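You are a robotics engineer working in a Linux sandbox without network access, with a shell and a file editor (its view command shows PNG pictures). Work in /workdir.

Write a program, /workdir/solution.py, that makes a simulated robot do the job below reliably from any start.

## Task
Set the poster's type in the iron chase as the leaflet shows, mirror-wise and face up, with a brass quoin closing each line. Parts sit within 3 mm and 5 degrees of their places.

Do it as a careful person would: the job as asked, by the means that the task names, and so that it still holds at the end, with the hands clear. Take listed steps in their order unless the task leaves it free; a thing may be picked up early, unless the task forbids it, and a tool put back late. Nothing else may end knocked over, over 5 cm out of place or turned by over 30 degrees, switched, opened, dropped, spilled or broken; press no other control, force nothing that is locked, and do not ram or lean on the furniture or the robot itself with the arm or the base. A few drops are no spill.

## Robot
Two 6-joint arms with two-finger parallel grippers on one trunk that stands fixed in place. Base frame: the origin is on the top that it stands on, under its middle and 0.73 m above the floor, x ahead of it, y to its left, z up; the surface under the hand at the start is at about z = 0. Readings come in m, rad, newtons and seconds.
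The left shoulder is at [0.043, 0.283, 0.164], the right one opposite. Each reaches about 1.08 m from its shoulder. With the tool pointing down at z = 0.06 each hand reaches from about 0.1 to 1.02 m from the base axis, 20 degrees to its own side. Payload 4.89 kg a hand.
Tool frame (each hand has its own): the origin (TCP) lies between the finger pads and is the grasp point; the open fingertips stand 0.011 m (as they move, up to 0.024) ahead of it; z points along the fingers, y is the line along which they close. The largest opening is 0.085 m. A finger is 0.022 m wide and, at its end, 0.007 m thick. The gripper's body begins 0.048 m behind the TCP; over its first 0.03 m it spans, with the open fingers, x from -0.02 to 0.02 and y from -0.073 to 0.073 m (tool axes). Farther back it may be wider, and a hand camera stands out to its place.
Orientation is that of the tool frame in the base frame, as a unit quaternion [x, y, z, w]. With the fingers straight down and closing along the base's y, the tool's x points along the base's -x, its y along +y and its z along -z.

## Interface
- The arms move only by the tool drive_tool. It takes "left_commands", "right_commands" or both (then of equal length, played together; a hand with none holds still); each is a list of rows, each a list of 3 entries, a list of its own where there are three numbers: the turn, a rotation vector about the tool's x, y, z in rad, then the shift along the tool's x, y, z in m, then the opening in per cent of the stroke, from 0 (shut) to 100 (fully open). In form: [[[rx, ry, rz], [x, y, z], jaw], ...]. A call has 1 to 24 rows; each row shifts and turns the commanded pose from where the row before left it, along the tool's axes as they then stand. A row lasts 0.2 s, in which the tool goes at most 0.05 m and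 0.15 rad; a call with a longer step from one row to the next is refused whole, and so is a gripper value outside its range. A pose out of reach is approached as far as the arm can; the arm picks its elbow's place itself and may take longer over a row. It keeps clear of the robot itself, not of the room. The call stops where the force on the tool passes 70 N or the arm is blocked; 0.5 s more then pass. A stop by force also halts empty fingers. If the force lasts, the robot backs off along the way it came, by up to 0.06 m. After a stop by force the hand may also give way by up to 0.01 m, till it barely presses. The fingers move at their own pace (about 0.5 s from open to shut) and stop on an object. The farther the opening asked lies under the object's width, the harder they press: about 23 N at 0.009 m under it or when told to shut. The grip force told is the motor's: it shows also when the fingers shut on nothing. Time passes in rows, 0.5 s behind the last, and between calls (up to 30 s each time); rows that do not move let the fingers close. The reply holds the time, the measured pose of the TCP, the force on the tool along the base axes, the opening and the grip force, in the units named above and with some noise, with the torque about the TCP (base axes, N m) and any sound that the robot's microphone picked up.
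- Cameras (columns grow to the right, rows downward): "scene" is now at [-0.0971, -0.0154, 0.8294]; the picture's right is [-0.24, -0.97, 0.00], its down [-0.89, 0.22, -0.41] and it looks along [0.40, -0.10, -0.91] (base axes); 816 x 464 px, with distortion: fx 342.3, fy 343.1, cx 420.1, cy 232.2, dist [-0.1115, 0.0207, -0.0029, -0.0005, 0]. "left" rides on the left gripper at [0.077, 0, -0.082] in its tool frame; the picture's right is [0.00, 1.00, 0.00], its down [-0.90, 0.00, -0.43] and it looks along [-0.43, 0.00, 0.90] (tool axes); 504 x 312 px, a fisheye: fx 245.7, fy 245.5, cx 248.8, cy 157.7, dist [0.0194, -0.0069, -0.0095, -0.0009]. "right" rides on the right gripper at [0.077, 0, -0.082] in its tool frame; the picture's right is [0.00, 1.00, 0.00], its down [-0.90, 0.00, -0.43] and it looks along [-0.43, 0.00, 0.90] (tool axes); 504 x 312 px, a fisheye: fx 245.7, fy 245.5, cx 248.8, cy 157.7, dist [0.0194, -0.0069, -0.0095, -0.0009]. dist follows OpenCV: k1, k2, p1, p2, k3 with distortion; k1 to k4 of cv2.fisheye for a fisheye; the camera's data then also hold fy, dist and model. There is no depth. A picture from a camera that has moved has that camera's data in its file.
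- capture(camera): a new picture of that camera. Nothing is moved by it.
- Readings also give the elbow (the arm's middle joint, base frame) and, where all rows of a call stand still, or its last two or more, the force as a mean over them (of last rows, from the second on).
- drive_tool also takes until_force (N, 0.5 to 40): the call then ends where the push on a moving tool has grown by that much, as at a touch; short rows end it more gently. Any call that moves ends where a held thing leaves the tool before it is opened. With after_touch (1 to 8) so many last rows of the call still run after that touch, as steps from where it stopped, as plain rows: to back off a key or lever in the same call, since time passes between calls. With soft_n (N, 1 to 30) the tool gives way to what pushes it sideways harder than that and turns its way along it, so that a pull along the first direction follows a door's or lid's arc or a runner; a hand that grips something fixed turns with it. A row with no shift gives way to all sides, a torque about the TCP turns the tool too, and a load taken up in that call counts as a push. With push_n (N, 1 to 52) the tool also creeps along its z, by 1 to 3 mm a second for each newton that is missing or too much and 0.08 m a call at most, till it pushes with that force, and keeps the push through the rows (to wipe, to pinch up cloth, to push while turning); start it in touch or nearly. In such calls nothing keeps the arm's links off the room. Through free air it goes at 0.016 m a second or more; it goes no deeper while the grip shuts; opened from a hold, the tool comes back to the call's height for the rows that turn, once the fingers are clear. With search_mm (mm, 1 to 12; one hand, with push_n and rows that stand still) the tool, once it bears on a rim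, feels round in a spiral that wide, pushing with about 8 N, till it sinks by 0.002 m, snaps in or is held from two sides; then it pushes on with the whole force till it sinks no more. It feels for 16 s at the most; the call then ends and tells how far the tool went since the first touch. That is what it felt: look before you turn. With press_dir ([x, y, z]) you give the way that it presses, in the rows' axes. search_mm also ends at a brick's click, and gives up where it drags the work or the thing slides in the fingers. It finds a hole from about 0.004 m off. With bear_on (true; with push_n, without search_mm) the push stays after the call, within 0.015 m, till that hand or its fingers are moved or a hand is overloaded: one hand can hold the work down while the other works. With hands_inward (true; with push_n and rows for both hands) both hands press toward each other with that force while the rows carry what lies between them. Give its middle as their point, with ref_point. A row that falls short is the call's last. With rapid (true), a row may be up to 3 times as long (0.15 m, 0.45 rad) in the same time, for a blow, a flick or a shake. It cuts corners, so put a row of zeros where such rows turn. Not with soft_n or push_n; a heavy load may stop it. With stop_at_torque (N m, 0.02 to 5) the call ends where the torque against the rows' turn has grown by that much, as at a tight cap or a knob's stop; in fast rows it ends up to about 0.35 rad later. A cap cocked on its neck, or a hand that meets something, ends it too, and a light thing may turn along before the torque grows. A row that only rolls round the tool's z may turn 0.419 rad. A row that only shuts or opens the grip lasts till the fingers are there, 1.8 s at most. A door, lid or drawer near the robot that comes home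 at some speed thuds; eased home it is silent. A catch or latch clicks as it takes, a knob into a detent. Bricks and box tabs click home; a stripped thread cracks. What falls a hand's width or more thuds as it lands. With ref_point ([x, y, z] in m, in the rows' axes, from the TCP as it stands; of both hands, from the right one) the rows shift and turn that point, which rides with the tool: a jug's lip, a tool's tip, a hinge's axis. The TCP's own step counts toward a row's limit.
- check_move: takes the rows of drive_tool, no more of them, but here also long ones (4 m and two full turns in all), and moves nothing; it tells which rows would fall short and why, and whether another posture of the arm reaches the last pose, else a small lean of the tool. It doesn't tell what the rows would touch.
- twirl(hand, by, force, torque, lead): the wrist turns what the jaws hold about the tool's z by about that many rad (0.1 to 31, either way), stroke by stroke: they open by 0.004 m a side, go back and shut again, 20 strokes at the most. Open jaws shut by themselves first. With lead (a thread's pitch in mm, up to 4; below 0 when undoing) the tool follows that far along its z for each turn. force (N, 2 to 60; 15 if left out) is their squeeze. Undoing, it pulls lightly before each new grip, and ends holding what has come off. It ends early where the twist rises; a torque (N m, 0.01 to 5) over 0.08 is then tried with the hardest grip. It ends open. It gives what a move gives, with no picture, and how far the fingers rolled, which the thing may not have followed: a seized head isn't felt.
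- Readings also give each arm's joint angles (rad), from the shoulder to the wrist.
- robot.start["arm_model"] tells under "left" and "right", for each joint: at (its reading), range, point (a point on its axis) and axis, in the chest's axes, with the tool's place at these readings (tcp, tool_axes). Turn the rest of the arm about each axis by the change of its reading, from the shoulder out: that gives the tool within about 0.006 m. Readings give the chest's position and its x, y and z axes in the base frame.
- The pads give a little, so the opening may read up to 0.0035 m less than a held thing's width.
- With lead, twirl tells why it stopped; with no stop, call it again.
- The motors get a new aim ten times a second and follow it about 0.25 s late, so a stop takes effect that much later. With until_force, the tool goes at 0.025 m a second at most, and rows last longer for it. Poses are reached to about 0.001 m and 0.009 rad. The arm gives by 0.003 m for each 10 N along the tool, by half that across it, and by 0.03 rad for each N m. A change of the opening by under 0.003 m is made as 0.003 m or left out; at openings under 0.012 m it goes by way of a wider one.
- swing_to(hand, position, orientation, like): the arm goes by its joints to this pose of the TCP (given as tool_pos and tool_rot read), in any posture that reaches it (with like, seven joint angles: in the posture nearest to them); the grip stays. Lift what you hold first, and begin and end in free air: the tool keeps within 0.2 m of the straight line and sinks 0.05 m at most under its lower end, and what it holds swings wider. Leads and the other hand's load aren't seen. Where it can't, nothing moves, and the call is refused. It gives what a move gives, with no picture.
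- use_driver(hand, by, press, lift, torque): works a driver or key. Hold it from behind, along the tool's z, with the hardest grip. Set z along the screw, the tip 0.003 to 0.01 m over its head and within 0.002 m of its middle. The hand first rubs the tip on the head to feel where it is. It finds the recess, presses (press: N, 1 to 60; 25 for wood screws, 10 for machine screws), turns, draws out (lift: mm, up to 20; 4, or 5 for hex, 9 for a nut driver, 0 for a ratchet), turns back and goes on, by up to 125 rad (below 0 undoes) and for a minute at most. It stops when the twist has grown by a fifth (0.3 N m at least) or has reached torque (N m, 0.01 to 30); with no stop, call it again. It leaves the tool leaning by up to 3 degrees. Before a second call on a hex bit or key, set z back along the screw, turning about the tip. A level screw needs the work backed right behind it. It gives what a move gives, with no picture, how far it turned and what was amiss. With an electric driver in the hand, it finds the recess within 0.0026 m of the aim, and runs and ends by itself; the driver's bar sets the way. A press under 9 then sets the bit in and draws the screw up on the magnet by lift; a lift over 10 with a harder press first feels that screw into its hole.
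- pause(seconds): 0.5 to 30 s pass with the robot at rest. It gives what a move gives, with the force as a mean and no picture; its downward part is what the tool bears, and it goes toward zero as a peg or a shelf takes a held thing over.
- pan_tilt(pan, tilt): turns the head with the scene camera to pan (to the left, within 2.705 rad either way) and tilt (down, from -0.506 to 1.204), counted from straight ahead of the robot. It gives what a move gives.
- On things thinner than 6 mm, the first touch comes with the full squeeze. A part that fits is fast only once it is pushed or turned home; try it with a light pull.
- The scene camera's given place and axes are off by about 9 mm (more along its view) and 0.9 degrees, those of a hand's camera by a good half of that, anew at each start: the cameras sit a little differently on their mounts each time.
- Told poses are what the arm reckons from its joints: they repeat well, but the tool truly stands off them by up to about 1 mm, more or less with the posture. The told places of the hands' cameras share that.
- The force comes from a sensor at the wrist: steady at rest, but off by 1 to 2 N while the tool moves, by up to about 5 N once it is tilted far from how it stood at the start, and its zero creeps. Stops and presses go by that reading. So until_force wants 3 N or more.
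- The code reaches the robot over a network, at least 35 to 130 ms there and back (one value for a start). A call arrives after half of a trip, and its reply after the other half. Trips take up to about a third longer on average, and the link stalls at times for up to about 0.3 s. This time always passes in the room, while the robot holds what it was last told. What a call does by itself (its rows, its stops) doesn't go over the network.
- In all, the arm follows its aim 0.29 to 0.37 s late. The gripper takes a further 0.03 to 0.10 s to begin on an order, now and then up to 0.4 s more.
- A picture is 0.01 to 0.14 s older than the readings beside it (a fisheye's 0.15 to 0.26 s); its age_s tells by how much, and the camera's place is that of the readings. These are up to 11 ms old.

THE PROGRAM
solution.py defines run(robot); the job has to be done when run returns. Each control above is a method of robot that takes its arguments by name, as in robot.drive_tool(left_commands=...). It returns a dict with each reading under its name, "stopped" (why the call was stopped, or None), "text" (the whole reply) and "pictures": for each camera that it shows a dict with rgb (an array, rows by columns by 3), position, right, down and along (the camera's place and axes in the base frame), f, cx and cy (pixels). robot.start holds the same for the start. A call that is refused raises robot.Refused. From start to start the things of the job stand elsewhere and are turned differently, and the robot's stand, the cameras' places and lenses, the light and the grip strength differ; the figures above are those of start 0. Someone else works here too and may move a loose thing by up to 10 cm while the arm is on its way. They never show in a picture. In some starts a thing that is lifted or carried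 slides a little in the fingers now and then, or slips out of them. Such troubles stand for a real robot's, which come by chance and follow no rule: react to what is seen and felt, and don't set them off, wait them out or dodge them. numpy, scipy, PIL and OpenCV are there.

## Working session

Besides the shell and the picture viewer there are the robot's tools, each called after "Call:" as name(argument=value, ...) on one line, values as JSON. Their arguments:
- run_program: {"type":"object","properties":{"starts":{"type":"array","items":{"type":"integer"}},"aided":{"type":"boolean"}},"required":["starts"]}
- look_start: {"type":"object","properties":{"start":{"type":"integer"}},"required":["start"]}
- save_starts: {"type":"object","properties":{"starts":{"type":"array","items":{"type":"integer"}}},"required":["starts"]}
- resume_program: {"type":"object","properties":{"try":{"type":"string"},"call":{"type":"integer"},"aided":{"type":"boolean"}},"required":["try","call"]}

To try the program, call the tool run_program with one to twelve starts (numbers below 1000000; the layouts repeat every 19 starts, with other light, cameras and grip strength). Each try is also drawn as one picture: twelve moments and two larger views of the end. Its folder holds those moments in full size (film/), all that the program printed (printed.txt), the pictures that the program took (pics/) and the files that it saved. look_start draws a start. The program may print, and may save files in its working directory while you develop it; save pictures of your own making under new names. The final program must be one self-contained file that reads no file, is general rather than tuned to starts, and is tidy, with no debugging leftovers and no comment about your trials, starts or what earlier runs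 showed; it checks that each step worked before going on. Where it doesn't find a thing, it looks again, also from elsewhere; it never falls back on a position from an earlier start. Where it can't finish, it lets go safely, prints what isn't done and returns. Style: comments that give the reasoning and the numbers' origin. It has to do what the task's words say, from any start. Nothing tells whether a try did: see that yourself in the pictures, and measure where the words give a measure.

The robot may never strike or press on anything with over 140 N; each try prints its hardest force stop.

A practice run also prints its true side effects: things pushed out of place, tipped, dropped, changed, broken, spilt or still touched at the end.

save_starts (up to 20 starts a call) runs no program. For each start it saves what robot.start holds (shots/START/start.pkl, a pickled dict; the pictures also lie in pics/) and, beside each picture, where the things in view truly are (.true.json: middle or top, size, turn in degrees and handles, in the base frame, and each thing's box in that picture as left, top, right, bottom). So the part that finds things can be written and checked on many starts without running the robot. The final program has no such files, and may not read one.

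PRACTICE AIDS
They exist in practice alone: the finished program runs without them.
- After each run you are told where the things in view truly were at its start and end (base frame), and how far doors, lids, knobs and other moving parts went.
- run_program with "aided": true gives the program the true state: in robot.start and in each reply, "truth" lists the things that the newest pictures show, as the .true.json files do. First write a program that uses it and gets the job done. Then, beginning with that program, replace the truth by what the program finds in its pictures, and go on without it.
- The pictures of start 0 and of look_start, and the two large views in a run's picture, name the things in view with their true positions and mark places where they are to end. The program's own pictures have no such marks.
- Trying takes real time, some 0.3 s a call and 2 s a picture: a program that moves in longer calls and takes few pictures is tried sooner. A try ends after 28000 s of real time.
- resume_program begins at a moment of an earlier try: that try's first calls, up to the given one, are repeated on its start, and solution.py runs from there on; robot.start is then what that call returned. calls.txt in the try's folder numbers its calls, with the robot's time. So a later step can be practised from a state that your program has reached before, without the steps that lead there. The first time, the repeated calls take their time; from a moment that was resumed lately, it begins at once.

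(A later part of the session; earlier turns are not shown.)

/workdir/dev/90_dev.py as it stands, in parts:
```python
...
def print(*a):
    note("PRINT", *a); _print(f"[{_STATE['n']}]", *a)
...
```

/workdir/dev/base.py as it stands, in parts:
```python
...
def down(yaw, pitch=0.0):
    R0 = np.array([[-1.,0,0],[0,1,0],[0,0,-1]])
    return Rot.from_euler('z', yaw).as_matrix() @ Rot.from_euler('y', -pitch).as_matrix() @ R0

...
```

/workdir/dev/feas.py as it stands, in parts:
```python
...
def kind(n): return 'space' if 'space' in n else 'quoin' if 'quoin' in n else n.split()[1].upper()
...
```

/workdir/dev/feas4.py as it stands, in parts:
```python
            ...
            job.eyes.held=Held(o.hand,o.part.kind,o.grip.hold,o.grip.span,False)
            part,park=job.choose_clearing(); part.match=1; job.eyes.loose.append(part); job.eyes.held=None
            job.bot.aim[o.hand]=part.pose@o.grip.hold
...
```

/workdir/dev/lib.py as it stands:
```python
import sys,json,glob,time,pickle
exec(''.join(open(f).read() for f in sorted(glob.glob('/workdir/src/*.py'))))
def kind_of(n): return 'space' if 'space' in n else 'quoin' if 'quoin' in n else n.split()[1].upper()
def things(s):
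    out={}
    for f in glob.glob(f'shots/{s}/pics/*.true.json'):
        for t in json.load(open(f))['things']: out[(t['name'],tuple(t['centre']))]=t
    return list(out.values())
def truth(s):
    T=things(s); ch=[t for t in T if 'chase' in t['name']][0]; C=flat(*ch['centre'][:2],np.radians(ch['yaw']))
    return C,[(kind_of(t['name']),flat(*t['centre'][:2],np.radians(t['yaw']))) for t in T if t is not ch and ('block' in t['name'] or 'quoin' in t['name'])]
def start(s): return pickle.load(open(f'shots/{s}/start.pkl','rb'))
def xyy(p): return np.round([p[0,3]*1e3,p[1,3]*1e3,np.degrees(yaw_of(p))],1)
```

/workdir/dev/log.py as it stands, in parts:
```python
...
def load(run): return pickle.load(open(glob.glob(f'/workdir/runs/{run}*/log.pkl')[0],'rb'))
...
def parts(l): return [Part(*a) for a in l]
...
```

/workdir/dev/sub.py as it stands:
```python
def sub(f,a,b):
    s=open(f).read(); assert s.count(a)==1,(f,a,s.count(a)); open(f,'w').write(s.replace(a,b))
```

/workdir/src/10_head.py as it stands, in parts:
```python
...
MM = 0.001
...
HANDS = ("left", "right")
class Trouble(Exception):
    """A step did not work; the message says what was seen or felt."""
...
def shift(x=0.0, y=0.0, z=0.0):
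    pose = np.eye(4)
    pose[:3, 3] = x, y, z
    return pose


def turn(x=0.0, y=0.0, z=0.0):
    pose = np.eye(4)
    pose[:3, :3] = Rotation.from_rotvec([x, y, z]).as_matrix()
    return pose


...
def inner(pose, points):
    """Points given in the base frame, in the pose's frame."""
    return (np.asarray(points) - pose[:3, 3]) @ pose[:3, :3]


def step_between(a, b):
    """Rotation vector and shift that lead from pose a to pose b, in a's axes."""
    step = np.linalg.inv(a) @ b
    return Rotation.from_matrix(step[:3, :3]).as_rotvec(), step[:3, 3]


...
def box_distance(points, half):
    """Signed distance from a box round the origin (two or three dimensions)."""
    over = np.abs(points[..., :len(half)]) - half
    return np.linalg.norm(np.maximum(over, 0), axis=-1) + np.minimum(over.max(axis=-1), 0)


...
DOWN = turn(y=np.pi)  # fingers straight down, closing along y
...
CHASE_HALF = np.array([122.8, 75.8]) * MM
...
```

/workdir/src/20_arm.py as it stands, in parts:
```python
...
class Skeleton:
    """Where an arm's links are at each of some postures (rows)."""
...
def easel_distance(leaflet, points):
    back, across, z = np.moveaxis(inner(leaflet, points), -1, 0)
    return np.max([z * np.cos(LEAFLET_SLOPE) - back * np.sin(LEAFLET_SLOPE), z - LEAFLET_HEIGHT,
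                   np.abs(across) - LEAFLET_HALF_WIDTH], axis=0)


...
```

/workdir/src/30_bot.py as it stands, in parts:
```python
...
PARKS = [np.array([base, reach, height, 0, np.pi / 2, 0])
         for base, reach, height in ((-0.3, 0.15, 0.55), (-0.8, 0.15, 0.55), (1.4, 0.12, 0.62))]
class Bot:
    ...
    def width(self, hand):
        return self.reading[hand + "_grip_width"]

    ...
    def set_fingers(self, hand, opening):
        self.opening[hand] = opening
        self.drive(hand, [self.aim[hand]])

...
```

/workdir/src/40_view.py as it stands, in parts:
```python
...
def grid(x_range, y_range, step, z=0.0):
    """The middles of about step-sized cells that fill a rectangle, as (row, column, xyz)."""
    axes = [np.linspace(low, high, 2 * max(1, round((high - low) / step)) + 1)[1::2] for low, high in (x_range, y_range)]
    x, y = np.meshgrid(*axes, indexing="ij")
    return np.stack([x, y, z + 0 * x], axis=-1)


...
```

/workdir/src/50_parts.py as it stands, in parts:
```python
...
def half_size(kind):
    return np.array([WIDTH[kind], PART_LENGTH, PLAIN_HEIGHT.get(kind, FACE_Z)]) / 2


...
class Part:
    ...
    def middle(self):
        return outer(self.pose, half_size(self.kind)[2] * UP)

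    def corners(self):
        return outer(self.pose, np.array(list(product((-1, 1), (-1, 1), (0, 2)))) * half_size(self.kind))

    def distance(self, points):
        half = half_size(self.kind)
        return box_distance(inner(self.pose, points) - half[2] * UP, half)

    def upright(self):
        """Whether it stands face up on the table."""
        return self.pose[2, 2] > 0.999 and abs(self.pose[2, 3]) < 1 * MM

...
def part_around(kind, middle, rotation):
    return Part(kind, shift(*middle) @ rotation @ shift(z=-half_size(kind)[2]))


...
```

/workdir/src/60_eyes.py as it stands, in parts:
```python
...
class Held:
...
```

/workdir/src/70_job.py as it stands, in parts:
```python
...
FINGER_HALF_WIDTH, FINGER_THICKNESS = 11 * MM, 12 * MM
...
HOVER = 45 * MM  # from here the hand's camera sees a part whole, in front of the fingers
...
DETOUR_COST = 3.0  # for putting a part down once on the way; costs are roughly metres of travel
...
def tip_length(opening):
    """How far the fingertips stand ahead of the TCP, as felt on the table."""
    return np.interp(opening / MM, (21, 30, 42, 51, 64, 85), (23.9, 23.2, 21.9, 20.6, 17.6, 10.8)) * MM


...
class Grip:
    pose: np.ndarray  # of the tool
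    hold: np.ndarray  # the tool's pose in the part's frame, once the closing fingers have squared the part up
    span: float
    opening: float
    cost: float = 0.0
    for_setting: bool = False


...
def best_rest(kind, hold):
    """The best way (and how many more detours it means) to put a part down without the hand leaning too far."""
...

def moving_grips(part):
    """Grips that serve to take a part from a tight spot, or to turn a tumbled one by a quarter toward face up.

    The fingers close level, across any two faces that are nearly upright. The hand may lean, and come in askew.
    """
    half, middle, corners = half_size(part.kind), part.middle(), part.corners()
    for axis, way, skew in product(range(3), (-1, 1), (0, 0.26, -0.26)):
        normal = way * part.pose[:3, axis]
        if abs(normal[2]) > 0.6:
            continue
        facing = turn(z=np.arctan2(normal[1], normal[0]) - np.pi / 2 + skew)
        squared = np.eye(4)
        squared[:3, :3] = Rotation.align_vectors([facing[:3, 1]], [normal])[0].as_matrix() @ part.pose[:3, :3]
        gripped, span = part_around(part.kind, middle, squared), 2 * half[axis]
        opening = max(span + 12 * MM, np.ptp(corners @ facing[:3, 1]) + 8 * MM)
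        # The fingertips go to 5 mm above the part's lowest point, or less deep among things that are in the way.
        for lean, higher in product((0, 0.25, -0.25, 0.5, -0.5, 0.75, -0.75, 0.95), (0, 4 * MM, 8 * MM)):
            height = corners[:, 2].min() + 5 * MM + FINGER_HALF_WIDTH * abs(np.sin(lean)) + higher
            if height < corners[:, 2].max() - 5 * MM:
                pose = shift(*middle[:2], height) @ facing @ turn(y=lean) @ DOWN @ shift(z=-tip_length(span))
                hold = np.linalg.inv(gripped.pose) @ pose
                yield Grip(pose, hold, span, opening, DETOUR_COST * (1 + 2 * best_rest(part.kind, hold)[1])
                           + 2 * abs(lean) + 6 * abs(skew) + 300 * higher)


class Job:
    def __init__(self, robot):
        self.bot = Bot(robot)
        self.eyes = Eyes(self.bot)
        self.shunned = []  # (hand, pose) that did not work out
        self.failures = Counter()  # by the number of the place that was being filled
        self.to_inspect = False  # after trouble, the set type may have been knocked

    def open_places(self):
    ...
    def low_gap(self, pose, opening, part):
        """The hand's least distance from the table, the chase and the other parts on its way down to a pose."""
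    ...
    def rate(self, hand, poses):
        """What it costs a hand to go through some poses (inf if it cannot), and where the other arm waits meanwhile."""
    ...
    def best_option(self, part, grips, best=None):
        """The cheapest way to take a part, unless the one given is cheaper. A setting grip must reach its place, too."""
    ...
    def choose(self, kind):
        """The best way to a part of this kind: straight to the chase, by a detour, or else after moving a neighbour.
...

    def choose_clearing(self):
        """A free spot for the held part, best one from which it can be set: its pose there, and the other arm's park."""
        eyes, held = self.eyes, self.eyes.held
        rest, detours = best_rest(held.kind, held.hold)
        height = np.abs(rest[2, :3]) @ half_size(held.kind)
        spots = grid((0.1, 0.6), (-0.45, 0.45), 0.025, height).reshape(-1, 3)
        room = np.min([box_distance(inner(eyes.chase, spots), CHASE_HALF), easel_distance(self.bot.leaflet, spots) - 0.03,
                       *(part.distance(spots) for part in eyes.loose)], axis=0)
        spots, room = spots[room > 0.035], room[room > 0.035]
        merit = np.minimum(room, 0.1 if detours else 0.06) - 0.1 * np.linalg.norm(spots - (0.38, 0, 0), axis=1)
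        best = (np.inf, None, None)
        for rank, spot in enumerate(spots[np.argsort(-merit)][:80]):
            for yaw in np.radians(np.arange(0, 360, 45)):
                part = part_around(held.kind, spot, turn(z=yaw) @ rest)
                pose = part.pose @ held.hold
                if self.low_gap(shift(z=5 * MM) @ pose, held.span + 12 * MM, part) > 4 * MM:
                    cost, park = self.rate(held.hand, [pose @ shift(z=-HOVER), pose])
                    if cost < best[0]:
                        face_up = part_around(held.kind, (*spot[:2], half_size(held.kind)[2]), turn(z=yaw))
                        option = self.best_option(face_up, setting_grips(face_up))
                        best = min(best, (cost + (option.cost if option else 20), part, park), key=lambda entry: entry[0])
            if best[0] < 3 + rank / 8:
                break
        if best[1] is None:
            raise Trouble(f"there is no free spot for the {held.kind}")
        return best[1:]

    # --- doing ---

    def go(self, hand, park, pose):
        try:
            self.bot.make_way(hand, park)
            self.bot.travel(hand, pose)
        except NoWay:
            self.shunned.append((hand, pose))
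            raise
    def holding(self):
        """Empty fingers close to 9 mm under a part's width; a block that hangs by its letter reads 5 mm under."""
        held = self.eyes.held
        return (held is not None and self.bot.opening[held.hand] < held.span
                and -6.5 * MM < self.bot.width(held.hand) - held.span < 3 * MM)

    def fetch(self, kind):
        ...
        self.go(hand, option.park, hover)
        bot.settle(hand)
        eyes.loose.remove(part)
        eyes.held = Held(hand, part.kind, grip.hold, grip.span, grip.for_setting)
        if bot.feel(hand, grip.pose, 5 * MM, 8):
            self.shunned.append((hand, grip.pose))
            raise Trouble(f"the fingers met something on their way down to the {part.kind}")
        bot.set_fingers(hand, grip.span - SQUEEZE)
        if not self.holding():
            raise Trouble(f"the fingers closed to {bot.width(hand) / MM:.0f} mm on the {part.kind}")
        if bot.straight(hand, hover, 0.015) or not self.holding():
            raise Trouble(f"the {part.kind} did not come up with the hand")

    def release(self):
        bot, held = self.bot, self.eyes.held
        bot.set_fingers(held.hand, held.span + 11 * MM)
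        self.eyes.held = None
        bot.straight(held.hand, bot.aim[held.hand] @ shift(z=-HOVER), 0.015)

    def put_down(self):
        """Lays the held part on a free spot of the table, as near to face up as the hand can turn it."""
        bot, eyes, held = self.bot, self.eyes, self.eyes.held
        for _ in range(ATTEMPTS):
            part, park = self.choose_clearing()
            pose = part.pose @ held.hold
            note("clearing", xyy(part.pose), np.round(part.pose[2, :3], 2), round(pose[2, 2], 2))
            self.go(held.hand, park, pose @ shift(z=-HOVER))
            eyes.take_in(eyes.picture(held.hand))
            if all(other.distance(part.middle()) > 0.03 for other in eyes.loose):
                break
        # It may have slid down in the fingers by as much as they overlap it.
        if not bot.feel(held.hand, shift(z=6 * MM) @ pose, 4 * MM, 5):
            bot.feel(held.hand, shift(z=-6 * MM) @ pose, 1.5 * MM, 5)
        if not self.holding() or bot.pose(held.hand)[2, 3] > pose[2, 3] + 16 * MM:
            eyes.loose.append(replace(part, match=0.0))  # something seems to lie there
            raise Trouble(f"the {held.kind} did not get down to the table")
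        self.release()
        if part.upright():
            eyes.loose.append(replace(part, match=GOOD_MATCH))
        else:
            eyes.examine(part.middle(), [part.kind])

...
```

Call:
run_program(starts=[4,5,7,15,16,22], aided=true)

```text
start 4: the program ran to its end; ended at 531 s after 350 calls; force stops 0; side effects: type is still touched; picture: runs/016_start4/film.png
truly, at the start (base frame, m): iron chase middle [0.305, -0.05, 0.009], turned -90.0 degrees; letter r type block middle [0.146, -0.206, 0.012], turned -82.0 degrees; letter o type block middle [0.322, -0.306, 0.012], turned 145.0 degrees; letter d type block middle [0.168, 0.035, 0.012], turned 0.0 degrees; letter a type block middle [0.252, -0.387, 0.012], turned 94.0 degrees; blank space block middle [0.311, 0.119, 0.01], turned -137.0 degrees; letter d type block middle [0.217, -0.291, 0.012], turned 50.0 degrees; letter e type block middle [0.181, -0.077, 0.012], turned -10.0 degrees; brass quoin middle [0.405, 0.12, 0.01], turned -6.0 degrees; letter l type block middle [0.389, -0.231, 0.012], turned -20.0 degrees; letter e type block middle [0.427, 0.245, 0.012], turned 54.0 degrees; letter i type block middle [0.244, 0.282, 0.012], turned 88.0 degrees; letter t type block middle [0.189, -0.149, 0.012], turned -1.0 degrees; letter u type block middle [0.503, 0.272, 0.012], turned -93.0 degrees; letter r type block middle [0.44, 0.042, 0.012], turned -96.0 degrees; letter a type block middle [0.077, 0.142, 0.012], turned -133.0 degrees
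truly, at the end (base frame, m): iron chase middle [0.305, -0.05, 0.009], turned -90.0 degrees; letter r type block middle [0.146, -0.206, 0.012], turned -82.0 degrees; letter o type block middle [0.338, -0.11, 0.02], turned 90.0 degrees; letter d type block middle [0.337, -0.083, 0.02], turned -90.0 degrees; letter a type block middle [0.252, -0.387, 0.012], turned 94.0 degrees; blank space block middle [0.337, -0.031, 0.018], turned 90.0 degrees; letter d type block middle [0.339, -0.366, 0.465], turned -107.0 degrees; letter e type block middle [0.181, -0.077, 0.012], turned -10.0 degrees; brass quoin middle [0.405, 0.12, 0.01], turned -6.0 degrees; letter l type block middle [0.389, -0.231, 0.012], turned -20.0 degrees; letter e type block middle [0.427, 0.245, 0.012], turned 54.0 degrees; letter i type block middle [0.244, 0.282, 0.012], turned 88.0 degrees; letter t type block middle [0.189, -0.149, 0.012], turned -1.0 degrees; letter u type block middle [0.503, 0.272, 0.012], turned -93.0 degrees; letter r type block middle [0.338, -0.138, 0.02], turned -90.0 degrees; letter a type block middle [0.338, -0.055, 0.02], turned -90.0 degrees
[158] Trying again: the left arm was stopped on its way: the held thing left the tool.
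[232] Trying again: the left arm was stopped on its way: the held thing left the tool.
[258] Trying again: the left arm was stopped on its way: stopped in row 24 (left hand): the held thing left the tool; the commanded pose is now the measured one.
[321] Trying again: the left arm was stopped on its way: the held thing left the tool.
[346] Trying again: there is no free spot for the D.
[346] Trying again: there is no free spot for the D.
[346] Trying again: there is no free spot for the D.
[346] Trying again: there is no free spot for the D.
[346] Trying again: there is no free spot for the D.
[346] Trying again: there is no free spot for the D.
[346] Giving up: there is no free spot for the D.
[350] Not set: D (line 1), E (line 1), quoin (line 1), L (line 2), E (line 2), I (line 2), T (line 2), U (line 2), R (line 2), A (line 2), quoin (line 2).
pictures 54 calls 350 robot s 530.8 real s 417

start 5: the program ran to its end; ended at 504 s after 319 calls; force stops 0; side effects: none; picture: runs/016_start5/film.png
truly, at the start (base frame, m): iron chase middle [0.301, -0.029, 0.009], turned -87.0 degrees; letter r type block middle [0.088, -0.12, 0.012], turned -113.0 degrees; letter o type block middle [0.382, -0.314, 0.012], turned 147.0 degrees; letter d type block middle [0.246, -0.246, 0.012], turned 142.0 degrees; letter a type block middle [0.447, -0.104, 0.012], turned 99.0 degrees; blank space block middle [0.34, 0.264, 0.01], turned -77.0 degrees; letter d type block middle [0.42, -0.226, 0.012], turned -60.0 degrees; letter e type block middle [0.252, -0.38, 0.012], turned 108.0 degrees; brass quoin middle [0.144, -0.049, 0.01], turned 167.0 degrees; letter l type block middle [0.525, 0.332, 0.012], turned 24.0 degrees; letter e type block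 middle [0.242, 0.27, 0.012], turned 12.0 degrees; letter i type block middle [0.181, 0.219, 0.012], turned 111.0 degrees; letter t type block middle [0.156, -0.332, 0.012], turned 14.0 degrees; letter u type block middle [0.455, 0.314, 0.012], turned -172.0 degrees; letter r type block middle [0.31, 0.201, 0.012], turned 99.0 degrees; letter a type block middle [0.118, 0.164, 0.012], turned 16.0 degrees
truly, at the end (base frame, m): iron chase middle [0.301, -0.029, 0.009], turned -87.0 degrees; letter r type block middle [0.088, -0.12, 0.012], turned -113.0 degrees; letter o type block middle [0.378, -0.322, 0.012], turned 147.0 degrees; letter d type block middle [0.246, -0.246, 0.012], turned 142.0 degrees; letter a type block middle [0.447, -0.104, 0.012], turned 99.0 degrees; blank space block middle [0.34, 0.264, 0.01], turned -77.0 degrees; letter d type block middle [0.412, -0.217, 0.012], turned -48.0 degrees; letter e type block middle [0.252, -0.38, 0.012], turned 108.0 degrees; brass quoin middle [0.144, -0.049, 0.01], turned 167.0 degrees; letter l type block middle [0.525, 0.332, 0.012], turned 24.0 degrees; letter e type block middle [0.242, 0.27, 0.012], turned 12.0 degrees; letter i type block middle [0.181, 0.219, 0.012], turned 111.0 degrees; letter t type block middle [0.156, -0.332, 0.012], turned 14.0 degrees; letter u type block middle [0.455, 0.314, 0.012], turned -172.0 degrees; letter r type block middle [0.487, -0.361, 0.014], turned 133.0 degrees; letter a type block middle [0.118, 0.164, 0.012], turned 16.0 degrees
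[88] Trying again: the left arm was stopped on its way: the held thing left the tool.
[115] Trying again: the left arm was stopped on its way: the held thing left the tool.
[141] Trying again: the left arm was stopped on its way: the held thing left the tool.
[169] Trying again: the left arm was stopped on its way: the held thing left the tool.
[224] Trying again: the fingers closed to 46 mm on the R.
[248] Trying again: the fingers closed to 46 mm on the R.
[272] Trying again: the fingers closed to 46 mm on the R.
[296] Giving up: the fingers closed to 46 mm on the R.
[319] Not set: R (line 1), O (line 1), D (line 1), A (line 1), space (line 1), D (line 1), E (line 1), quoin (line 1), L (line 2), E (line 2), I (line 2), T (line 2), U (line 2), R (line 2), A (line 2), quoin (line 2).
pictures 54 calls 319 robot s 503.9 real s 379

start 7: the program ran to its end; ended at 1114 s after 739 calls; force stops 0; side effects: none; picture: runs/016_start7/film.png
truly, at the start (base frame, m): iron chase middle [0.37, -0.019, 0.009], turned -89.0 degrees; letter r type block middle [0.44, -0.443, 0.012], turned 43.0 degrees; letter o type block middle [0.546, -0.281, 0.012], turned -178.0 degrees; letter d type block middle [0.487, -0.003, 0.012], turned -166.0 degrees; letter a type block middle [0.22, -0.347, 0.012], turned -55.0 degrees; blank space block middle [0.304, 0.184, 0.01], turned 1.0 degrees; letter d type block middle [0.323, -0.237, 0.012], turned -44.0 degrees; letter e type block middle [0.426, -0.295, 0.012], turned 180.0 degrees; brass quoin middle [0.36, 0.158, 0.01], turned 14.0 degrees; letter l type block middle [0.395, 0.303, 0.012], turned 51.0 degrees; letter e type block middle [0.432, 0.185, 0.012], turned 160.0 degrees; letter i type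 block middle [0.201, 0.145, 0.012], turned 30.0 degrees; letter t type block middle [0.252, -0.189, 0.012], turned 124.0 degrees; letter u type block middle [0.171, -0.027, 0.012], turned -167.0 degrees; letter r type block middle [0.479, 0.341, 0.012], turned -102.0 degrees; letter a type block middle [0.191, 0.25, 0.012], turned 62.0 degrees
truly, at the end (base frame, m): iron chase middle [0.37, -0.019, 0.009], turned -89.0 degrees; letter r type block middle [0.404, -0.106, 0.02], turned -89.0 degrees; letter o type block middle [0.404, -0.079, 0.02], turned -89.0 degrees; letter d type block middle [0.404, -0.052, 0.02], turned -89.0 degrees; letter a type block middle [0.337, 0.045, 0.02], turned -89.0 degrees; blank space block middle [0.402, 0.0, 0.018], turned -89.0 degrees; letter d type block middle [0.402, 0.024, 0.02], turned -89.0 degrees; letter e type block middle [0.339, -0.084, 0.02], turned -89.0 degrees; brass quoin middle [0.401, 0.072, 0.018], turned 89.0 degrees; letter l type block middle [0.339, -0.109, 0.02], turned -89.0 degrees; letter e type block middle [0.402, 0.049, 0.02], turned -89.0 degrees; letter i type block middle [0.339, -0.063, 0.02], turned -89.0 degrees; letter t type block middle [0.338, -0.04, 0.02], turned -89.0 degrees; letter u type block middle [0.337, -0.011, 0.02], turned -89.0 degrees; letter r type block middle [0.337, 0.017, 0.02], turned -89.0 degrees; letter a type block middle [0.403, -0.024, 0.02], turned -89.0 degrees
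[120] Trying again: the right arm was stopped on its way: the held thing left the tool.
[323] Trying again: the right arm was stopped on its way: the held thing left the tool.
[500] Trying again: the right arm was stopped on its way: the held thing left the tool.
[583] Trying again: the right arm was stopped on its way: the held thing left the tool.
[606] Trying again: the fingers closed to 33 mm on the A.
[739] Both lines are set and closed.
pictures 106 calls 739 robot s 1114.0 real s 867

start 15: the program ran to its end; ended at 1008 s after 719 calls; force stops 0; side effects: none; picture: runs/016_start15/film.png
truly, at the start (base frame, m): iron chase middle [0.327, -0.121, 0.009], turned 5.0 degrees; letter r type block middle [0.496, -0.391, 0.012], turned -102.0 degrees; letter o type block middle [0.306, -0.468, 0.012], turned 15.0 degrees; letter d type block middle [0.227, -0.26, 0.012], turned -63.0 degrees; letter a type block middle [0.527, -0.508, 0.012], turned 136.0 degrees; blank space block middle [0.201, 0.228, 0.01], turned 123.0 degrees; letter d type block middle [0.455, -0.279, 0.012], turned -174.0 degrees; letter e type block middle [0.116, -0.227, 0.012], turned -54.0 degrees; brass quoin middle [0.462, 0.051, 0.01], turned -41.0 degrees; letter l type block middle [0.415, 0.219, 0.012], turned 115.0 degrees; letter e type block middle [0.164, 0.143, 0.012], turned 154.0 degrees; letter i type block middle [0.367, 0.075, 0.012], turned 42.0 degrees; letter t type block middle [0.322, -0.25, 0.012], turned -43.0 degrees; letter u type block middle [0.182, 0.022, 0.012], turned -35.0 degrees; letter r type block middle [0.201, 0.294, 0.012], turned -92.0 degrees; letter a type block middle [0.261, 0.14, 0.012], turned -124.0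 degrees
truly, at the end (base frame, m): iron chase middle [0.327, -0.121, 0.009], turned 5.0 degrees; letter r type block middle [0.412, -0.081, 0.02], turned 5.0 degrees; letter o type block middle [0.384, -0.083, 0.02], turned -175.0 degrees; letter d type block middle [0.282, -0.093, 0.02], turned 5.0 degrees; letter a type block middle [0.265, -0.159, 0.02], turned 5.0 degrees; blank space block middle [0.305, -0.09, 0.018], turned 5.0 degrees; letter d type block middle [0.357, -0.085, 0.02], turned 5.0 degrees; letter e type block middle [0.257, -0.094, 0.02], turned 5.0 degrees; brass quoin middle [0.234, -0.097, 0.018], turned 5.0 degrees; letter l type block middle [0.419, -0.145, 0.02], turned 5.0 degrees; letter e type block middle [0.394, -0.148, 0.02], turned 5.0 degrees; letter i type block middle [0.373, -0.149, 0.02], turned 5.0 degrees; letter t type block middle [0.35, -0.151, 0.02], turned 5.0 degrees; letter u type block middle [0.321, -0.154, 0.02], turned 5.0 degrees; letter r type block middle [0.293, -0.156, 0.02], turned 5.0 degrees; letter a type block middle [0.33, -0.088, 0.02], turned 5.0 degrees
[120] Trying again: the O did not come up with the hand.
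[204] Trying again: the right arm was stopped on its way: the held thing left the tool.
[243] Trying again: the right arm was stopped on its way: the held thing left the tool.
[269] Trying again: the right arm was stopped on its way: the held thing left the tool.
[395] Trying again: the left arm was stopped on its way: the held thing left the tool.
[719] Both lines are set and closed.
pictures 106 calls 719 robot s 1007.6 real s 827

start 16: the program ran to its end; ended at 1135 s after 748 calls; force stops 0; side effects: none; picture: runs/016_start16/film.png
truly, at the start (base frame, m): iron chase middle [0.325, 0.174, 0.009], turned -1.0 degrees; letter r type block middle [0.19, 0.06, 0.012], turned 92.0 degrees; letter o type block middle [0.4, -0.234, 0.012], turned 8.0 degrees; letter d type block middle [0.311, -0.151, 0.012], turned -97.0 degrees; letter a type block middle [0.432, 0.004, 0.012], turned 32.0 degrees; blank space block middle [0.214, 0.481, 0.01], turned -145.0 degrees; letter d type block middle [0.149, -0.088, 0.012], turned -179.0 degrees; letter e type block middle [0.207, -0.218, 0.012], turned 149.0 degrees; brass quoin middle [0.447, 0.386, 0.01], turned -66.0 degrees; letter l type block middle [0.565, 0.421, 0.012], turned 180.0 degrees; letter e type block middle [0.118, 0.089, 0.012], turned 169.0 degrees; letter i type block middle [0.341, 0.387, 0.012], turned -4.0 degrees; letter t type block middle [0.483, -0.169, 0.012], turned 52.0 degrees; letter u type block middle [0.452, 0.299, 0.012], turned 127.0 degrees; letter r type block middle [0.497, 0.083, 0.012], turned -130.0 degrees; letter a type block middle [0.175, 0.338, 0.012], turned 174.0 degrees
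truly, at the end (base frame, m): iron chase middle [0.325, 0.174, 0.009], turned -1.0 degrees; letter r type block middle [0.413, 0.205, 0.02], turned -1.0 degrees; letter o type block middle [0.386, 0.205, 0.02], turned 179.0 degrees; letter d type block middle [0.283, 0.207, 0.02], turned -1.0 degrees; letter a type block middle [0.331, 0.207, 0.02], turned -1.0 degrees; blank space block middle [0.306, 0.207, 0.018], turned 179.0 degrees; letter d type block middle [0.359, 0.206, 0.02], turned -1.0 degrees; letter e type block middle [0.389, 0.141, 0.02], turned -1.0 degrees; brass quoin middle [0.235, 0.209, 0.018], turned -1.0 degrees; letter l type block middle [0.413, 0.14, 0.02], turned -1.0 degrees; letter e type block middle [0.258, 0.208, 0.02], turned -1.0 degrees; letter i type block middle [0.368, 0.141, 0.02], turned -1.0 degrees; letter t type block middle [0.345, 0.141, 0.02], turned -1.0 degrees; letter u type block middle [0.316, 0.142, 0.02], turned -1.0 degrees; letter r type block middle [0.287, 0.142, 0.02], turned -1.0 degrees; letter a type block middle [0.259, 0.143, 0.02], turned -1.0 degrees
[122] Trying again: the left arm was stopped on its way: the held thing left the tool.
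[195] Trying again: the right arm was stopped on its way: the held thing left the tool.
[222] Trying again: the right arm was stopped on its way: the held thing left the tool.
[300] Trying again: the right arm was stopped on its way: the held thing left the tool.
[748] Both lines are set and closed.
pictures 103 calls 748 robot s 1134.9 real s 888

start 22: the program ran to its end; ended at 862 s after 532 calls; force stops 0; side effects: none; picture: runs/016_start22/film.png
truly, at the start (base frame, m): iron chase middle [0.298, -0.015, 0.009], turned 179.0 degrees; letter r type block middle [0.35, -0.232, 0.012], turned -90.0 degrees; letter o type block middle [0.255, -0.225, 0.012], turned 137.0 degrees; letter d type block middle [0.374, -0.162, 0.012], turned 36.0 degrees; letter a type block middle [0.498, 0.073, 0.012], turned -71.0 degrees; blank space block middle [0.358, 0.231, 0.01], turned 59.0 degrees; letter d type block middle [0.346, -0.282, 0.012], turned 103.0 degrees; letter e type block middle [0.219, -0.341, 0.012], turned -37.0 degrees; brass quoin middle [0.447, 0.191, 0.01], turned -44.0 degrees; letter l type block middle [0.292, 0.388, 0.012], turned -150.0 degrees; letter e type block middle [0.192, 0.186, 0.012], turned 23.0 degrees; letter i type block middle [0.399, 0.118, 0.012], turned 167.0 degrees; letter t type block middle [0.491, -0.265, 0.012], turned 139.0 degrees; letter u type block middle [0.221, 0.333, 0.012], turned 54.0 degrees; letter r type block middle [0.428, 0.281, 0.012], turned 73.0 degrees; letter a type block middle [0.309, 0.137, 0.012], turned -60.0 degrees
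truly, at the end (base frame, m): iron chase middle [0.298, -0.015, 0.009], turned 179.0 degrees; letter r type block middle [0.35, -0.232, 0.012], turned -90.0 degrees; letter o type block middle [0.238, -0.046, 0.02], turned -1.0 degrees; letter d type block middle [0.265, -0.046, 0.02], turned 179.0 degrees; letter a type block middle [0.498, 0.073, 0.012], turned -71.0 degrees; blank space block middle [0.318, -0.047, 0.018], turned -1.0 degrees; letter d type block middle [0.332, 0.027, 0.026], turned 179.0 degrees; letter e type block middle [0.219, -0.341, 0.012], turned -37.0 degrees; brass quoin middle [0.447, 0.191, 0.01], turned -44.0 degrees; letter l type block middle [0.292, 0.388, 0.012], turned -150.0 degrees; letter e type block middle [0.192, 0.186, 0.012], turned 23.0 degrees; letter i type block middle [0.399, 0.118, 0.012], turned 167.0 degrees; letter t type block middle [0.491, -0.265, 0.012], turned 139.0 degrees; letter u type block middle [0.221, 0.333, 0.012], turned 54.0 degrees; letter r type block middle [0.21, -0.045, 0.02], turned 179.0 degrees; letter a type block middle [0.293, -0.047, 0.02], turned 179.0 degrees
[101] Trying again: the left arm was stopped on its way: the held thing left the tool.
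[204] Trying again: the left arm was stopped on its way: the held thing left the tool.
[309] Trying again: the left arm was stopped on its way: the held thing left the tool.
[361] Trying again: the left arm was stopped on its way: the held thing left the tool.
[383] Trying again: the fingers closed to 46 mm on the D.
[408] Trying again: the fingers closed to 46 mm on the D.
[433] Trying again: the fingers closed to 46 mm on the D.
[458] Trying again: the fingers closed to 46 mm on the D.
[483] Trying again: the fingers closed to 46 mm on the D.
[508] Giving up: the fingers closed to 46 mm on the D.
[532] Not set: D (line 1), E (line 1), quoin (line 1), L (line 2), E (line 2), I (line 2), T (line 2), U (line 2), R (line 2), A (line 2), quoin (line 2).
pictures 82 calls 532 robot s 861.9 real s 668
```

```bash
cd /workdir; f(){ grep -v " seen \|feel\|in place\|chase\|=====" runs/$1/notes.txt | cut -c1-170 | awk -F'[[ ]' -v a=$2 -v b=$3 '$2>=a && $2<=b'; echo; }; f 016_start4 315 347 | head -12; f 016_start5 165 250; f 016_start22 355 410; f 016_start7 580 640;  grep -h "examined" runs/016*/notes.txt | cut -d']' -f3- | cut -c1-150
```

```text
[321 484s 376r] INJECTED drop D [ 0.266 -0.168  0.094]
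[321 484s 376r] PRINT Trying again: the left arm was stopped on its way: the held thing left the tool.
[340 511s 402r] examined [ 0.258 -0.189  0.012] D (258.5 -183.8 178.2) [ 258. -190.   21.] [ 0.   -0.57  0.82] 0.97 TRUE d [ 0.3 -0.4 -0.1] yaw -1 tilt 34
[340 511s 402r] option D (258.5 -183.8 178.2) right 3.7 False 3 -1
[346 525s 410r] PRINT Trying again: there is no free spot for the D.
[346 525s 411r] PRINT Trying again: there is no free spot for the D.
[346 525s 411r] PRINT Trying again: there is no free spot for the D.
[346 525s 411r] PRINT Trying again: there is no free spot for the D.
[346 525s 411r] PRINT Trying again: there is no free spot for the D.
[346 525s 411r] PRINT Trying again: there is no free spot for the D.
[346 525s 411r] PRINT Giving up: there is no free spot for the D.

[166 254s 199r] clearing (479.4 -354.4 -45) [-1.  0.  0.] -0.67
[169 260s 204r] INJECTED drop R [ 0.412 -0.292  0.072]
[169 260s 204r] PRINT Trying again: the left arm was stopped on its way: the held thing left the tool.
[192 296s 231r] examined [ 0.464 -0.227  0.011] R (462.4 -229.5 -39.6) [ 463. -229.   11.] [ 0.02 -0.01 -1.  ] 0.99 TRUE r [ 0.7  0.1 -1.2] yaw -0 tilt 180
[192 296s 232r] option R (462.4 -229.5 -39.6) right 13.5 False 10.5 -0.73
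[198 312s 240r] clearing (479.4 -354.4 -45) [-1.  0.  0.] -0.67
[219 344s 267r] examined [ 0.488 -0.362  0.014] R (478.7 -354.3 -64.8) [ 487. -362.   13.] [-1. -0.  0.] 0.98 TRUE r [-0.9 -0.3 -0.9] yaw -161 tilt 90
[219 344s 267r] option R (478.7 -354.3 -64.8) right 7.1 False 6.06 -0.73
[224 357s 273r] PRINT Trying again: the fingers closed to 46 mm on the R.
[243 382s 294r] examined [ 0.485 -0.361  0.01 ] R (478.8 -354.1 -32.3) [ 487. -362.   13.] [-1.    0.    0.01] 0.98 TRUE r [-1.   0.2 -0.1] yaw 166 tilt 90
[243 382s 295r] option R (478.8 -354.1 -32.3) right 7.1 False 6.06 -0.73
[248 394s 301r] PRINT Trying again: the fingers closed to 46 mm on the R.

[361 559s 451r] INJECTED drop D [0.348 0.002 0.086]
[361 559s 451r] PRINT Trying again: the left arm was stopped on its way: the held thing left the tool.
[378 582s 471r] examined [0.334 0.03  0.   ] D (332.4 35.4 179) [332.  31.  27.] [-0.01 -0.42  0.91] 0.97 TRUE d [ 0.2 -0.6  0.2] yaw 0 tilt 25
[378 582s 471r] option D (332.4 35.4 179) left 6.1 False 5.4 -1
[383 594s 478r] PRINT Trying again: the fingers closed to 46 mm on the D.
[403 627s 504r] examined [0.334 0.026 0.   ] D (332.1 35.2 179.1) [332.  30.  26.] [-0.   -0.42  0.91] 0.96 TRUE d [-0.  -0.8  0.2] yaw -0 tilt 25
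[403 627s 504r] option D (332.1 35.2 179.1) left 6.1 False 5.4 -1
[408 638s 510r] PRINT Trying again: the fingers closed to 46 mm on the D.

[580 852s 678r] clearing (212.5 12.5 -90) [0. 0. 1.] -0.88
[583 857s 681r] INJECTED drop A [ 0.28  -0.027  0.076]
[583 857s 681r] PRINT Trying again: the right arm was stopped on its way: the held thing left the tool.
[601 881s 698r] examined [ 0.252 -0.036  0.012] A (252.2 -35.8 135.1) [252. -36.  11.] [-0.    0.01 -1.  ] 0.99 TRUE a [-0.7  0.3 -0.9] yaw -0 tilt 180
[601 881s 698r] option A (252.2 -35.8 135.1) right 11.2 False 10.5 -0.73
[606 892s 703r] PRINT Trying again: the fingers closed to 33 mm on the A.
[627 923s 724r] examined [0.22  0.051 0.011] A (219.7 48.7 -37.4) [220.  49.  11.] [ 0.01 -0.01 -1.  ] 0.99 TRUE a [77.8 47.1 -0.4] yaw 172 tilt 180
[627 923s 724r] option A (219.7 48.7 -37.4) left 11.1 False 10.5 -0.73
[633 934s 732r] clearing (195.6 -4.4 135) [ 0. -1.  0.] -0.69

 O (315 -462.9 -164.2) [ 315. -463.   11.] [ 0.01 -0.    1.  ] 0.97 TRUE o [0.2 0.1 0.7] yaw 179 tilt 0
 A (305.6 103.6 -109.5) [305. 104.  11.] [0.01 0.01 1.  ] 0.95 TRUE a [-0.5  0.4  0.8] yaw 0 tilt 0
 A (362.8 -17.1 -105.5) [363.  -6.  14.] [1.   0.   0.02] 0.97 TRUE a [ 0.8  0.9 -0.4] yaw -159 tilt 90
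 A (356.2 47.2 -35.2) [356.  47.  11.] [ 0.01 -0.01 -1.  ] 0.94 TRUE a [ 0.2 -1.  -1.3] yaw 0 tilt 180
 A (288.7 149.8 -177) [288. 161.  21.] [-0.01  1.    0.04] 0.97 TRUE a [-0.9  0.4 -0.3] yaw -3 tilt 90
 D (279.9 -158.8 -50.1) [ 274. -157.   28.] [0.46 0.25 0.86] 0.96 TRUE d [-0.3 -0.6  1.3] yaw 0 tilt 30
 R (403.8 200.4 55) [394. 206.  26.] [ 0.96 -0.27  0.02] 0.97 TRUE r [ 0.3 -1.2 -0.7] yaw 5 tilt 90
 O (412.9 102.5 164.2) [413. 103.  29.] [0.01 0.01 1.  ] 0.97 TRUE o [ 0.1 -0.5  0.6] yaw 180 tilt 0
 O (424.4 -48.5 130.6) [419. -38.  14.] [ 1.    0.01 -0.03] 0.97 TRUE o [-0.1 -0.1 -0.6] yaw -13 tilt 90
 O (396.8 -270.7 121.6) [ 389. -263.   14.] [ 1.   -0.   -0.02] 0.98 TRUE o [-0.2 -0.1 -0.6] yaw 13 tilt 90
 O (422.3 162 2.7) [422. 162.  29.] [-0.01 -0.01  1.  ] 0.95 TRUE o [-0.4 -0.   0.6] yaw -180 tilt 0
 O (200.2 -117.9 161.9) [ 212. -116.   13.] [-1.    0.01 -0.03] 0.97 TRUE o [-0.6 -1.6  0.2] yaw -153 tilt 90
 O (201.4 -187.8 163.9) [ 213. -188.   14.] [-1.    0.01 -0.04] 0.98 TRUE o [-0.4 -0.4  0.1] yaw -164 tilt 90
 D (325.5 -129 -75.3) [ 326. -129.   11.] [-0.01 -0.01  1.  ] 0.97 TRUE d [-0.1  0.4  1.3] yaw -1 tilt 0
 D (387 -196.4 -99.1) [ 383. -186.   13.] [-1.    0.   -0.01] 0.98 TRUE d [-0.1 -1.  -0.7] yaw 31 tilt 90
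 D (332.4 35.4 179) [332.  31.  27.] [-0.01 -0.42  0.91] 0.97 TRUE d [ 0.2 -0.6  0.2] yaw 0 tilt 25
 D (332.1 35.2 179.1) [332.  30.  26.] [-0.   -0.42  0.91] 0.96 TRUE d [-0.  -0.8  0.2] yaw -0 tilt 25
 D (332.1 34 179.2) [332.  29.  26.] [-0.   -0.4   0.92] 0.97 TRUE d [-0.  -0.9  0.4] yaw -0 tilt 24
 D (332 34 179.1) [332.  29.  26.] [-0.   -0.4   0.92] 0.97 TRUE d [-0.1 -0.9  0.5] yaw -0 tilt 23
 D (332 32.9 179) [332.  28.  26.] [-0.01 -0.38  0.92] 0.97 TRUE d [-0.2 -0.5 -0.1] yaw -0 tilt 22
 D (331.9 31.5 179.3) [332.  27.  25.] [-0.01 -0.37  0.93] 0.96 TRUE d [-0.2 -0.9  0.2] yaw -0 tilt 21
 D (332 30.6 179.2) [332.  27.  25.] [-0.01 -0.35  0.93] 0.97 TRUE d [-0.2 -0.8  0.7] yaw -0 tilt 20
 A (277.7 -27.1 -88.3) [267. -28.  32.] [-0.02  0.93  0.37] 0.93 TRUE a [-0.5  0.6 -0.8] yaw -3 tilt 70
 space (339.4 -33.4 9.1) [339. -27.  29.] [-0.1  -0.65  0.75] 0.89 TRUE space [-0.1  0.2  0.1] yaw 179 tilt 41
 space (428.1 30.1 -74.3) [428.  30.   9.] [-0.04  0.01  1.  ] 0.98 TRUE space [-0.3 -0.   0.8] yaw -180 tilt 90
 D (258.5 -183.8 178.2) [ 258. -190.   21.] [ 0.   -0.57  0.82] 0.97 TRUE d [ 0.3 -0.4 -0.1] yaw -1 tilt 34
 R (388.7 106 175.2) [391. 117.  13.] [-1.    0.02 -0.  ] 0.97 TRUE r [-0.7 -0.6 -0.1] yaw 81 tilt 90
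 R (326.9 56.5 -171.4) [334.  48.  27.] [ 0.97 -0.21  0.14] 0.95 TRUE r [-0.2 -1.  -1.9] yaw -6 tilt 80
 R (333.7 140.7 1.3) [334. 141.  11.] [ 0.02 -0.   -1.  ] 0.99 TRUE r [ 0.1 -1.3 -1.2] yaw -0 tilt 180
 R (462.4 -229.5 -39.6) [ 463. -229.   11.] [ 0.02 -0.01 -1.  ] 0.99 TRUE r [ 0.7  0.1 -1.2] yaw -0 tilt 180
 R (478.7 -354.3 -64.8) [ 487. -362.   13.] [-1. -0.  0.] 0.98 TRUE r [-0.9 -0.3 -0.9] yaw -161 tilt 90
 R (478.8 -354.1 -32.3) [ 487. -362.   13.] [-1.    0.    0.01] 0.98 TRUE r [-1.   0.2 -0.1] yaw 166 tilt 90
 R (479.1 -353.8 -21.4) [ 487. -362.   13.] [-1.    0.01  0.01] 0.98 TRUE r [-0.9 -0.1 -0.1] yaw 154 tilt 90
 R (479.1 -353.8 -65.7) [ 487. -362.   13.] [-1.   -0.    0.01] 0.98 TRUE r [-0.8  0.6 -0.8] yaw -161 tilt 90
 R (479.3 -353.3 15.6) [ 487. -362.   13.] [-1.    0.01  0.  ] 0.98 TRUE r [-1.1  0.1 -0.6] yaw 117 tilt 90
 O (535.9 -261.1 3.3) [ 536. -261.   12.] [-0.01  0.    1.  ] 0.96 TRUE o [0.  0.1 0.3] yaw 180 tilt 0
 L (370.4 -184.6 -103.6) [ 371. -185.   11.] [-0.01 -0.01 -1.  ] 0.99 TRUE l [-0.6 -0.3 -0.9] yaw -179 tilt 180
 L (379.6 219.9 -45.3) [388. 212.  13.] [ 1.    0.   -0.06] 0.97 TRUE l [ 0.1 -0.5 -1.4] yaw 7 tilt 90
 U (201.6 31.5 44) [202.  31.  12.] [0.   0.01 1.  ] 0.97 TRUE u [-0.  -0.6  0.5] yaw 0 tilt 0
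 A (252.2 -35.8 135.1) [252. -36.  11.] [-0.    0.01 -1.  ] 0.99 TRUE a [-0.7  0.3 -0.9] yaw -0 tilt 180
 A (219.7 48.7 -37.4) [220.  49.  11.] [ 0.01 -0.01 -1.  ] 0.99 TRUE a [77.8 47.1 -0.4] yaw 172 tilt 180
 A (196.4 -3.6 -44.4) [188. -12.  21.] [ 0.    1.   -0.01] 0.98 TRUE a [-0.1  0.1 -1.1] yaw -1 tilt 90
```

```bash
cd /workdir && python3 - <<'EOF'
exec(open('dev/sub.py').read())
f='src/70_job.py'
s=open(f).read()
a=s.index("def moving_grips(part):"); b=s.index("class Job:")
s=s[:a]+'''def moving_grips(part):
    """Grips that serve to take a part from a tight spot, or to turn a tumbled one by a quarter toward face up.

    The fingers close across any two faces that are nearly upright. The hand may lean, and come in a little askew.
    """
    for axis, way, skew in product(range(3), (-1, 1), (0, 0.26, -0.26)):
        normal, span = way * part.pose[:3, axis], 2 * half_size(part.kind)[axis]
        if abs(normal[2]) > 0.65:
            continue
        facing = (shift(*part.middle()) @ turn(z=np.arctan2(normal[1], normal[0]) - np.pi / 2)
                  @ turn(x=np.arcsin(normal[2])) @ turn(z=skew))
        opening = max(span + 12 * MM, np.ptp(part.corners() @ facing[:3, 1]) + 8 * MM)
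        # The fingertips go to 6.5 mm under the part's middle, or less deep among things that are in the way.
        for lean, higher in product((0, 0.25, -0.25, 0.5, -0.5, 0.75, -0.75, 0.95), np.array([0, 4, 8, 11]) * MM):
            tip = facing @ shift(z=higher - 6.5 * MM + FINGER_HALF_WIDTH * abs(np.sin(lean)))
            pose = tip @ turn(y=lean) @ DOWN @ shift(z=-tip_length(span))
            hold = np.linalg.inv(part.pose) @ pose
            yield Grip(pose, hold, span, opening, DETOUR_COST * (1 + 2 * best_rest(part.kind, hold)[1])
                       + 2 * abs(lean) + 2 * abs(normal[2]) + 8 * abs(skew) + 300 * higher)


'''+s[b:]
a=s.index("    def choose_clearing(self):"); b=s.index("    # --- doing ---")
s=s[:a]+'''    def choose_clearing(self, rest):
        """A free spot for the held part, best one from which it is easily taken again.

        Returns the part as it would lie there and the other arm's park, or None.
        """
        eyes, held = self.eyes, self.eyes.held
        spots = grid((0.1, 0.6), (-0.45, 0.45), 0.025, np.abs(rest[2, :3]) @ half_size(held.kind)).reshape(-1, 3)
        room = np.min([box_distance(inner(eyes.chase, spots), CHASE_HALF), easel_distance(self.bot.leaflet, spots) - 0.03,
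                       *(part.distance(spots) for part in eyes.loose)], axis=0)
        # A hand that has to lean to turn the part over needs more room than one that comes straight down.
        merit = np.minimum(room, 0.06 if rest[2, 2] == 1 else 0.12) - 0.1 * np.linalg.norm(spots - (0.38, 0, 0), axis=1)
        best_cost, best = np.inf, None
        for rank in range(20):
            spot = spots[np.argmax(merit - (room < 0.035))]
            if room[np.argmax(merit - (room < 0.035))] < 0.035 or best_cost < 3 + rank / 2 + 4 * (rest[2, 2] < 1):
                break
            room[np.linalg.norm(spots - spot, axis=1) < 0.04] = 0
            for yaw in np.radians(np.arange(0, 360, 45)):
                part = part_around(held.kind, spot, turn(z=yaw) @ rest)
                pose = part.pose @ held.hold
                cost, park = self.rate(held.hand, [pose @ shift(z=-HOVER), pose])
                if cost < best_cost and self.low_gap(shift(z=8 * MM) @ pose, held.span + 14 * MM, part) > 4 * MM:
                    option = self.best_option(part, (setting_grips if part.upright() else moving_grips)(part))
                    cost += option.cost if option else 30
                    if cost < best_cost:
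                        best_cost, best = cost, (part, park)
        return best

'''+s[b:]
open(f,'w').write(s)
sub(f,"    hold: np.ndarray  # the tool's pose in the part's frame, once the closing fingers have squared the part up","    hold: np.ndarray  # the tool's pose in the part's frame")
sub(f,'''        """Empty fingers close to 9 mm under a part's width; a block that hangs by its letter reads 5 mm under."""''',
'''        """Empty fingers close to 9 mm under a part's width. Hanging by its letter it reads 5 mm under, askew 5 over."""''')
sub(f,"-6.5 * MM < self.bot.width(held.hand) - held.span < 3 * MM)","-6.5 * MM < self.bot.width(held.hand) - held.span < (3 if held.for_setting else 9) * MM)")
sub(f,'''        if not self.holding():
            raise Trouble(f"the fingers closed to''','''        if not self.holding():
            self.shunned.append((hand, grip.pose))
            raise Trouble(f"the fingers closed to''')
sub(f,'''        bot.set_fingers(held.hand, held.span + 11 * MM)
''','''        bot.set_fingers(held.hand, max(held.span + 11 * MM, bot.width(held.hand) + 8 * MM))
''')
sub(f,'''            part, park = self.choose_clearing()
''','''            # Failing the best rest, the hand goes straight down and the part lies as it comes.
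            as_it_comes = turn(*step_between(held.hold, DOWN)[0]) if False else DOWN @ turn(*step_between(held.hold, np.eye(4))[0])
            clearing = self.choose_clearing(best_rest(held.kind, held.hold)[0]) or self.choose_clearing(as_it_comes)
            if clearing is None:
                raise Trouble(f"there is no free spot for the {held.kind}")
            part, park = clearing
'''.replace("turn(*step_between(held.hold, DOWN)[0]) if False else ",""))
sub(f,'''            eyes.held = None
            bot.set_fingers(lost.hand, max(bot.width(lost.hand), lost.span + 11 * MM))
''','''            eyes.held = None
            bot.set_fingers(lost.hand, max(lost.span + 11 * MM, bot.width(lost.hand) + 3 * MM))
''')
sub('dev/feas4.py',"job.choose_clearing()","job.choose_clearing(best_rest(o.part.kind,o.grip.hold)[0])")
EOF
cat > dev/feas5.py <<'EOF'
# plans the recovery from every fallen pose that a run's log holds
exec(open('/workdir/dev/log.py').read().split("if __name__")[0])
def note(*a): pass
class R:
    def __init__(s,st): s.start=st
for run in sys.argv[1:]:
    L=load(run); s=int(run.split('start')[1])%19; done=[]
    for e in L:
        f=[p for p in parts(e['loose']) if not p.upright() and p.match>0]
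        if not f or any(np.linalg.norm(f[0].middle()-d)<.006 for d in done): continue
        done.append(f[0].middle()); job=Job(R(start(s))); E=job.eyes; E.chase=e['chase']; job.bot.leaflet=e['leaflet']; E.loose=parts(e['loose']); E.set=dict(enumerate(parts(e['set'])))
        for h in HANDS: job.bot.aim[h]=Skeleton(h,PARKS[0]).tool[0]
        E.search=lambda k:None; out=[]; t0=time.time()
        for tries in range(5):
            try: o=job.choose(f[0].kind)
            except Trouble as t: out.append(str(t)); break
            if o.grip.for_setting: out.append('set'); break
            E.loose.remove(o.part); job.bot.aim[HANDS[o.hand=='left']]=Skeleton(HANDS[o.hand=='left'],o.park).tool[0]; job.bot.aim[o.hand]=o.grip.pose
            E.held=Held(o.hand,o.part.kind,o.grip.hold,o.grip.span,False)
            c=job.choose_clearing(best_rest(o.part.kind,o.grip.hold)[0])
            if c is None: out.append('NO SPOT'); break
            part=c[0]; part.match=1; E.loose.append(part); job.bot.aim[o.hand]=part.pose@o.grip.hold
            out.append(f"<{o.part.kind[:2]} {o.cost:.0f} {o.grip.cost:.1f} span {o.grip.span*1e3:.0f} -> {np.round(part.pose[2,:3]).astype(int)}>"); E.held=None
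        print(run,e['n'],f[0].kind,np.round(f[0].middle()*1e3),np.round(f[0].pose[2,:3],1),f'{time.time()-t0:.0f}s',*out,flush=True)
EOF
(timeout 560 python3 dev/feas5.py 016_start4 016_start5 016_start22 > v/f1.txt 2>&1 & timeout 560 python3 dev/feas5.py 016_start7 016_start15 016_start16 > v/f2.txt 2>&1; wait); cat v/f1.txt v/f2.txt
```

```text
(no output)
```

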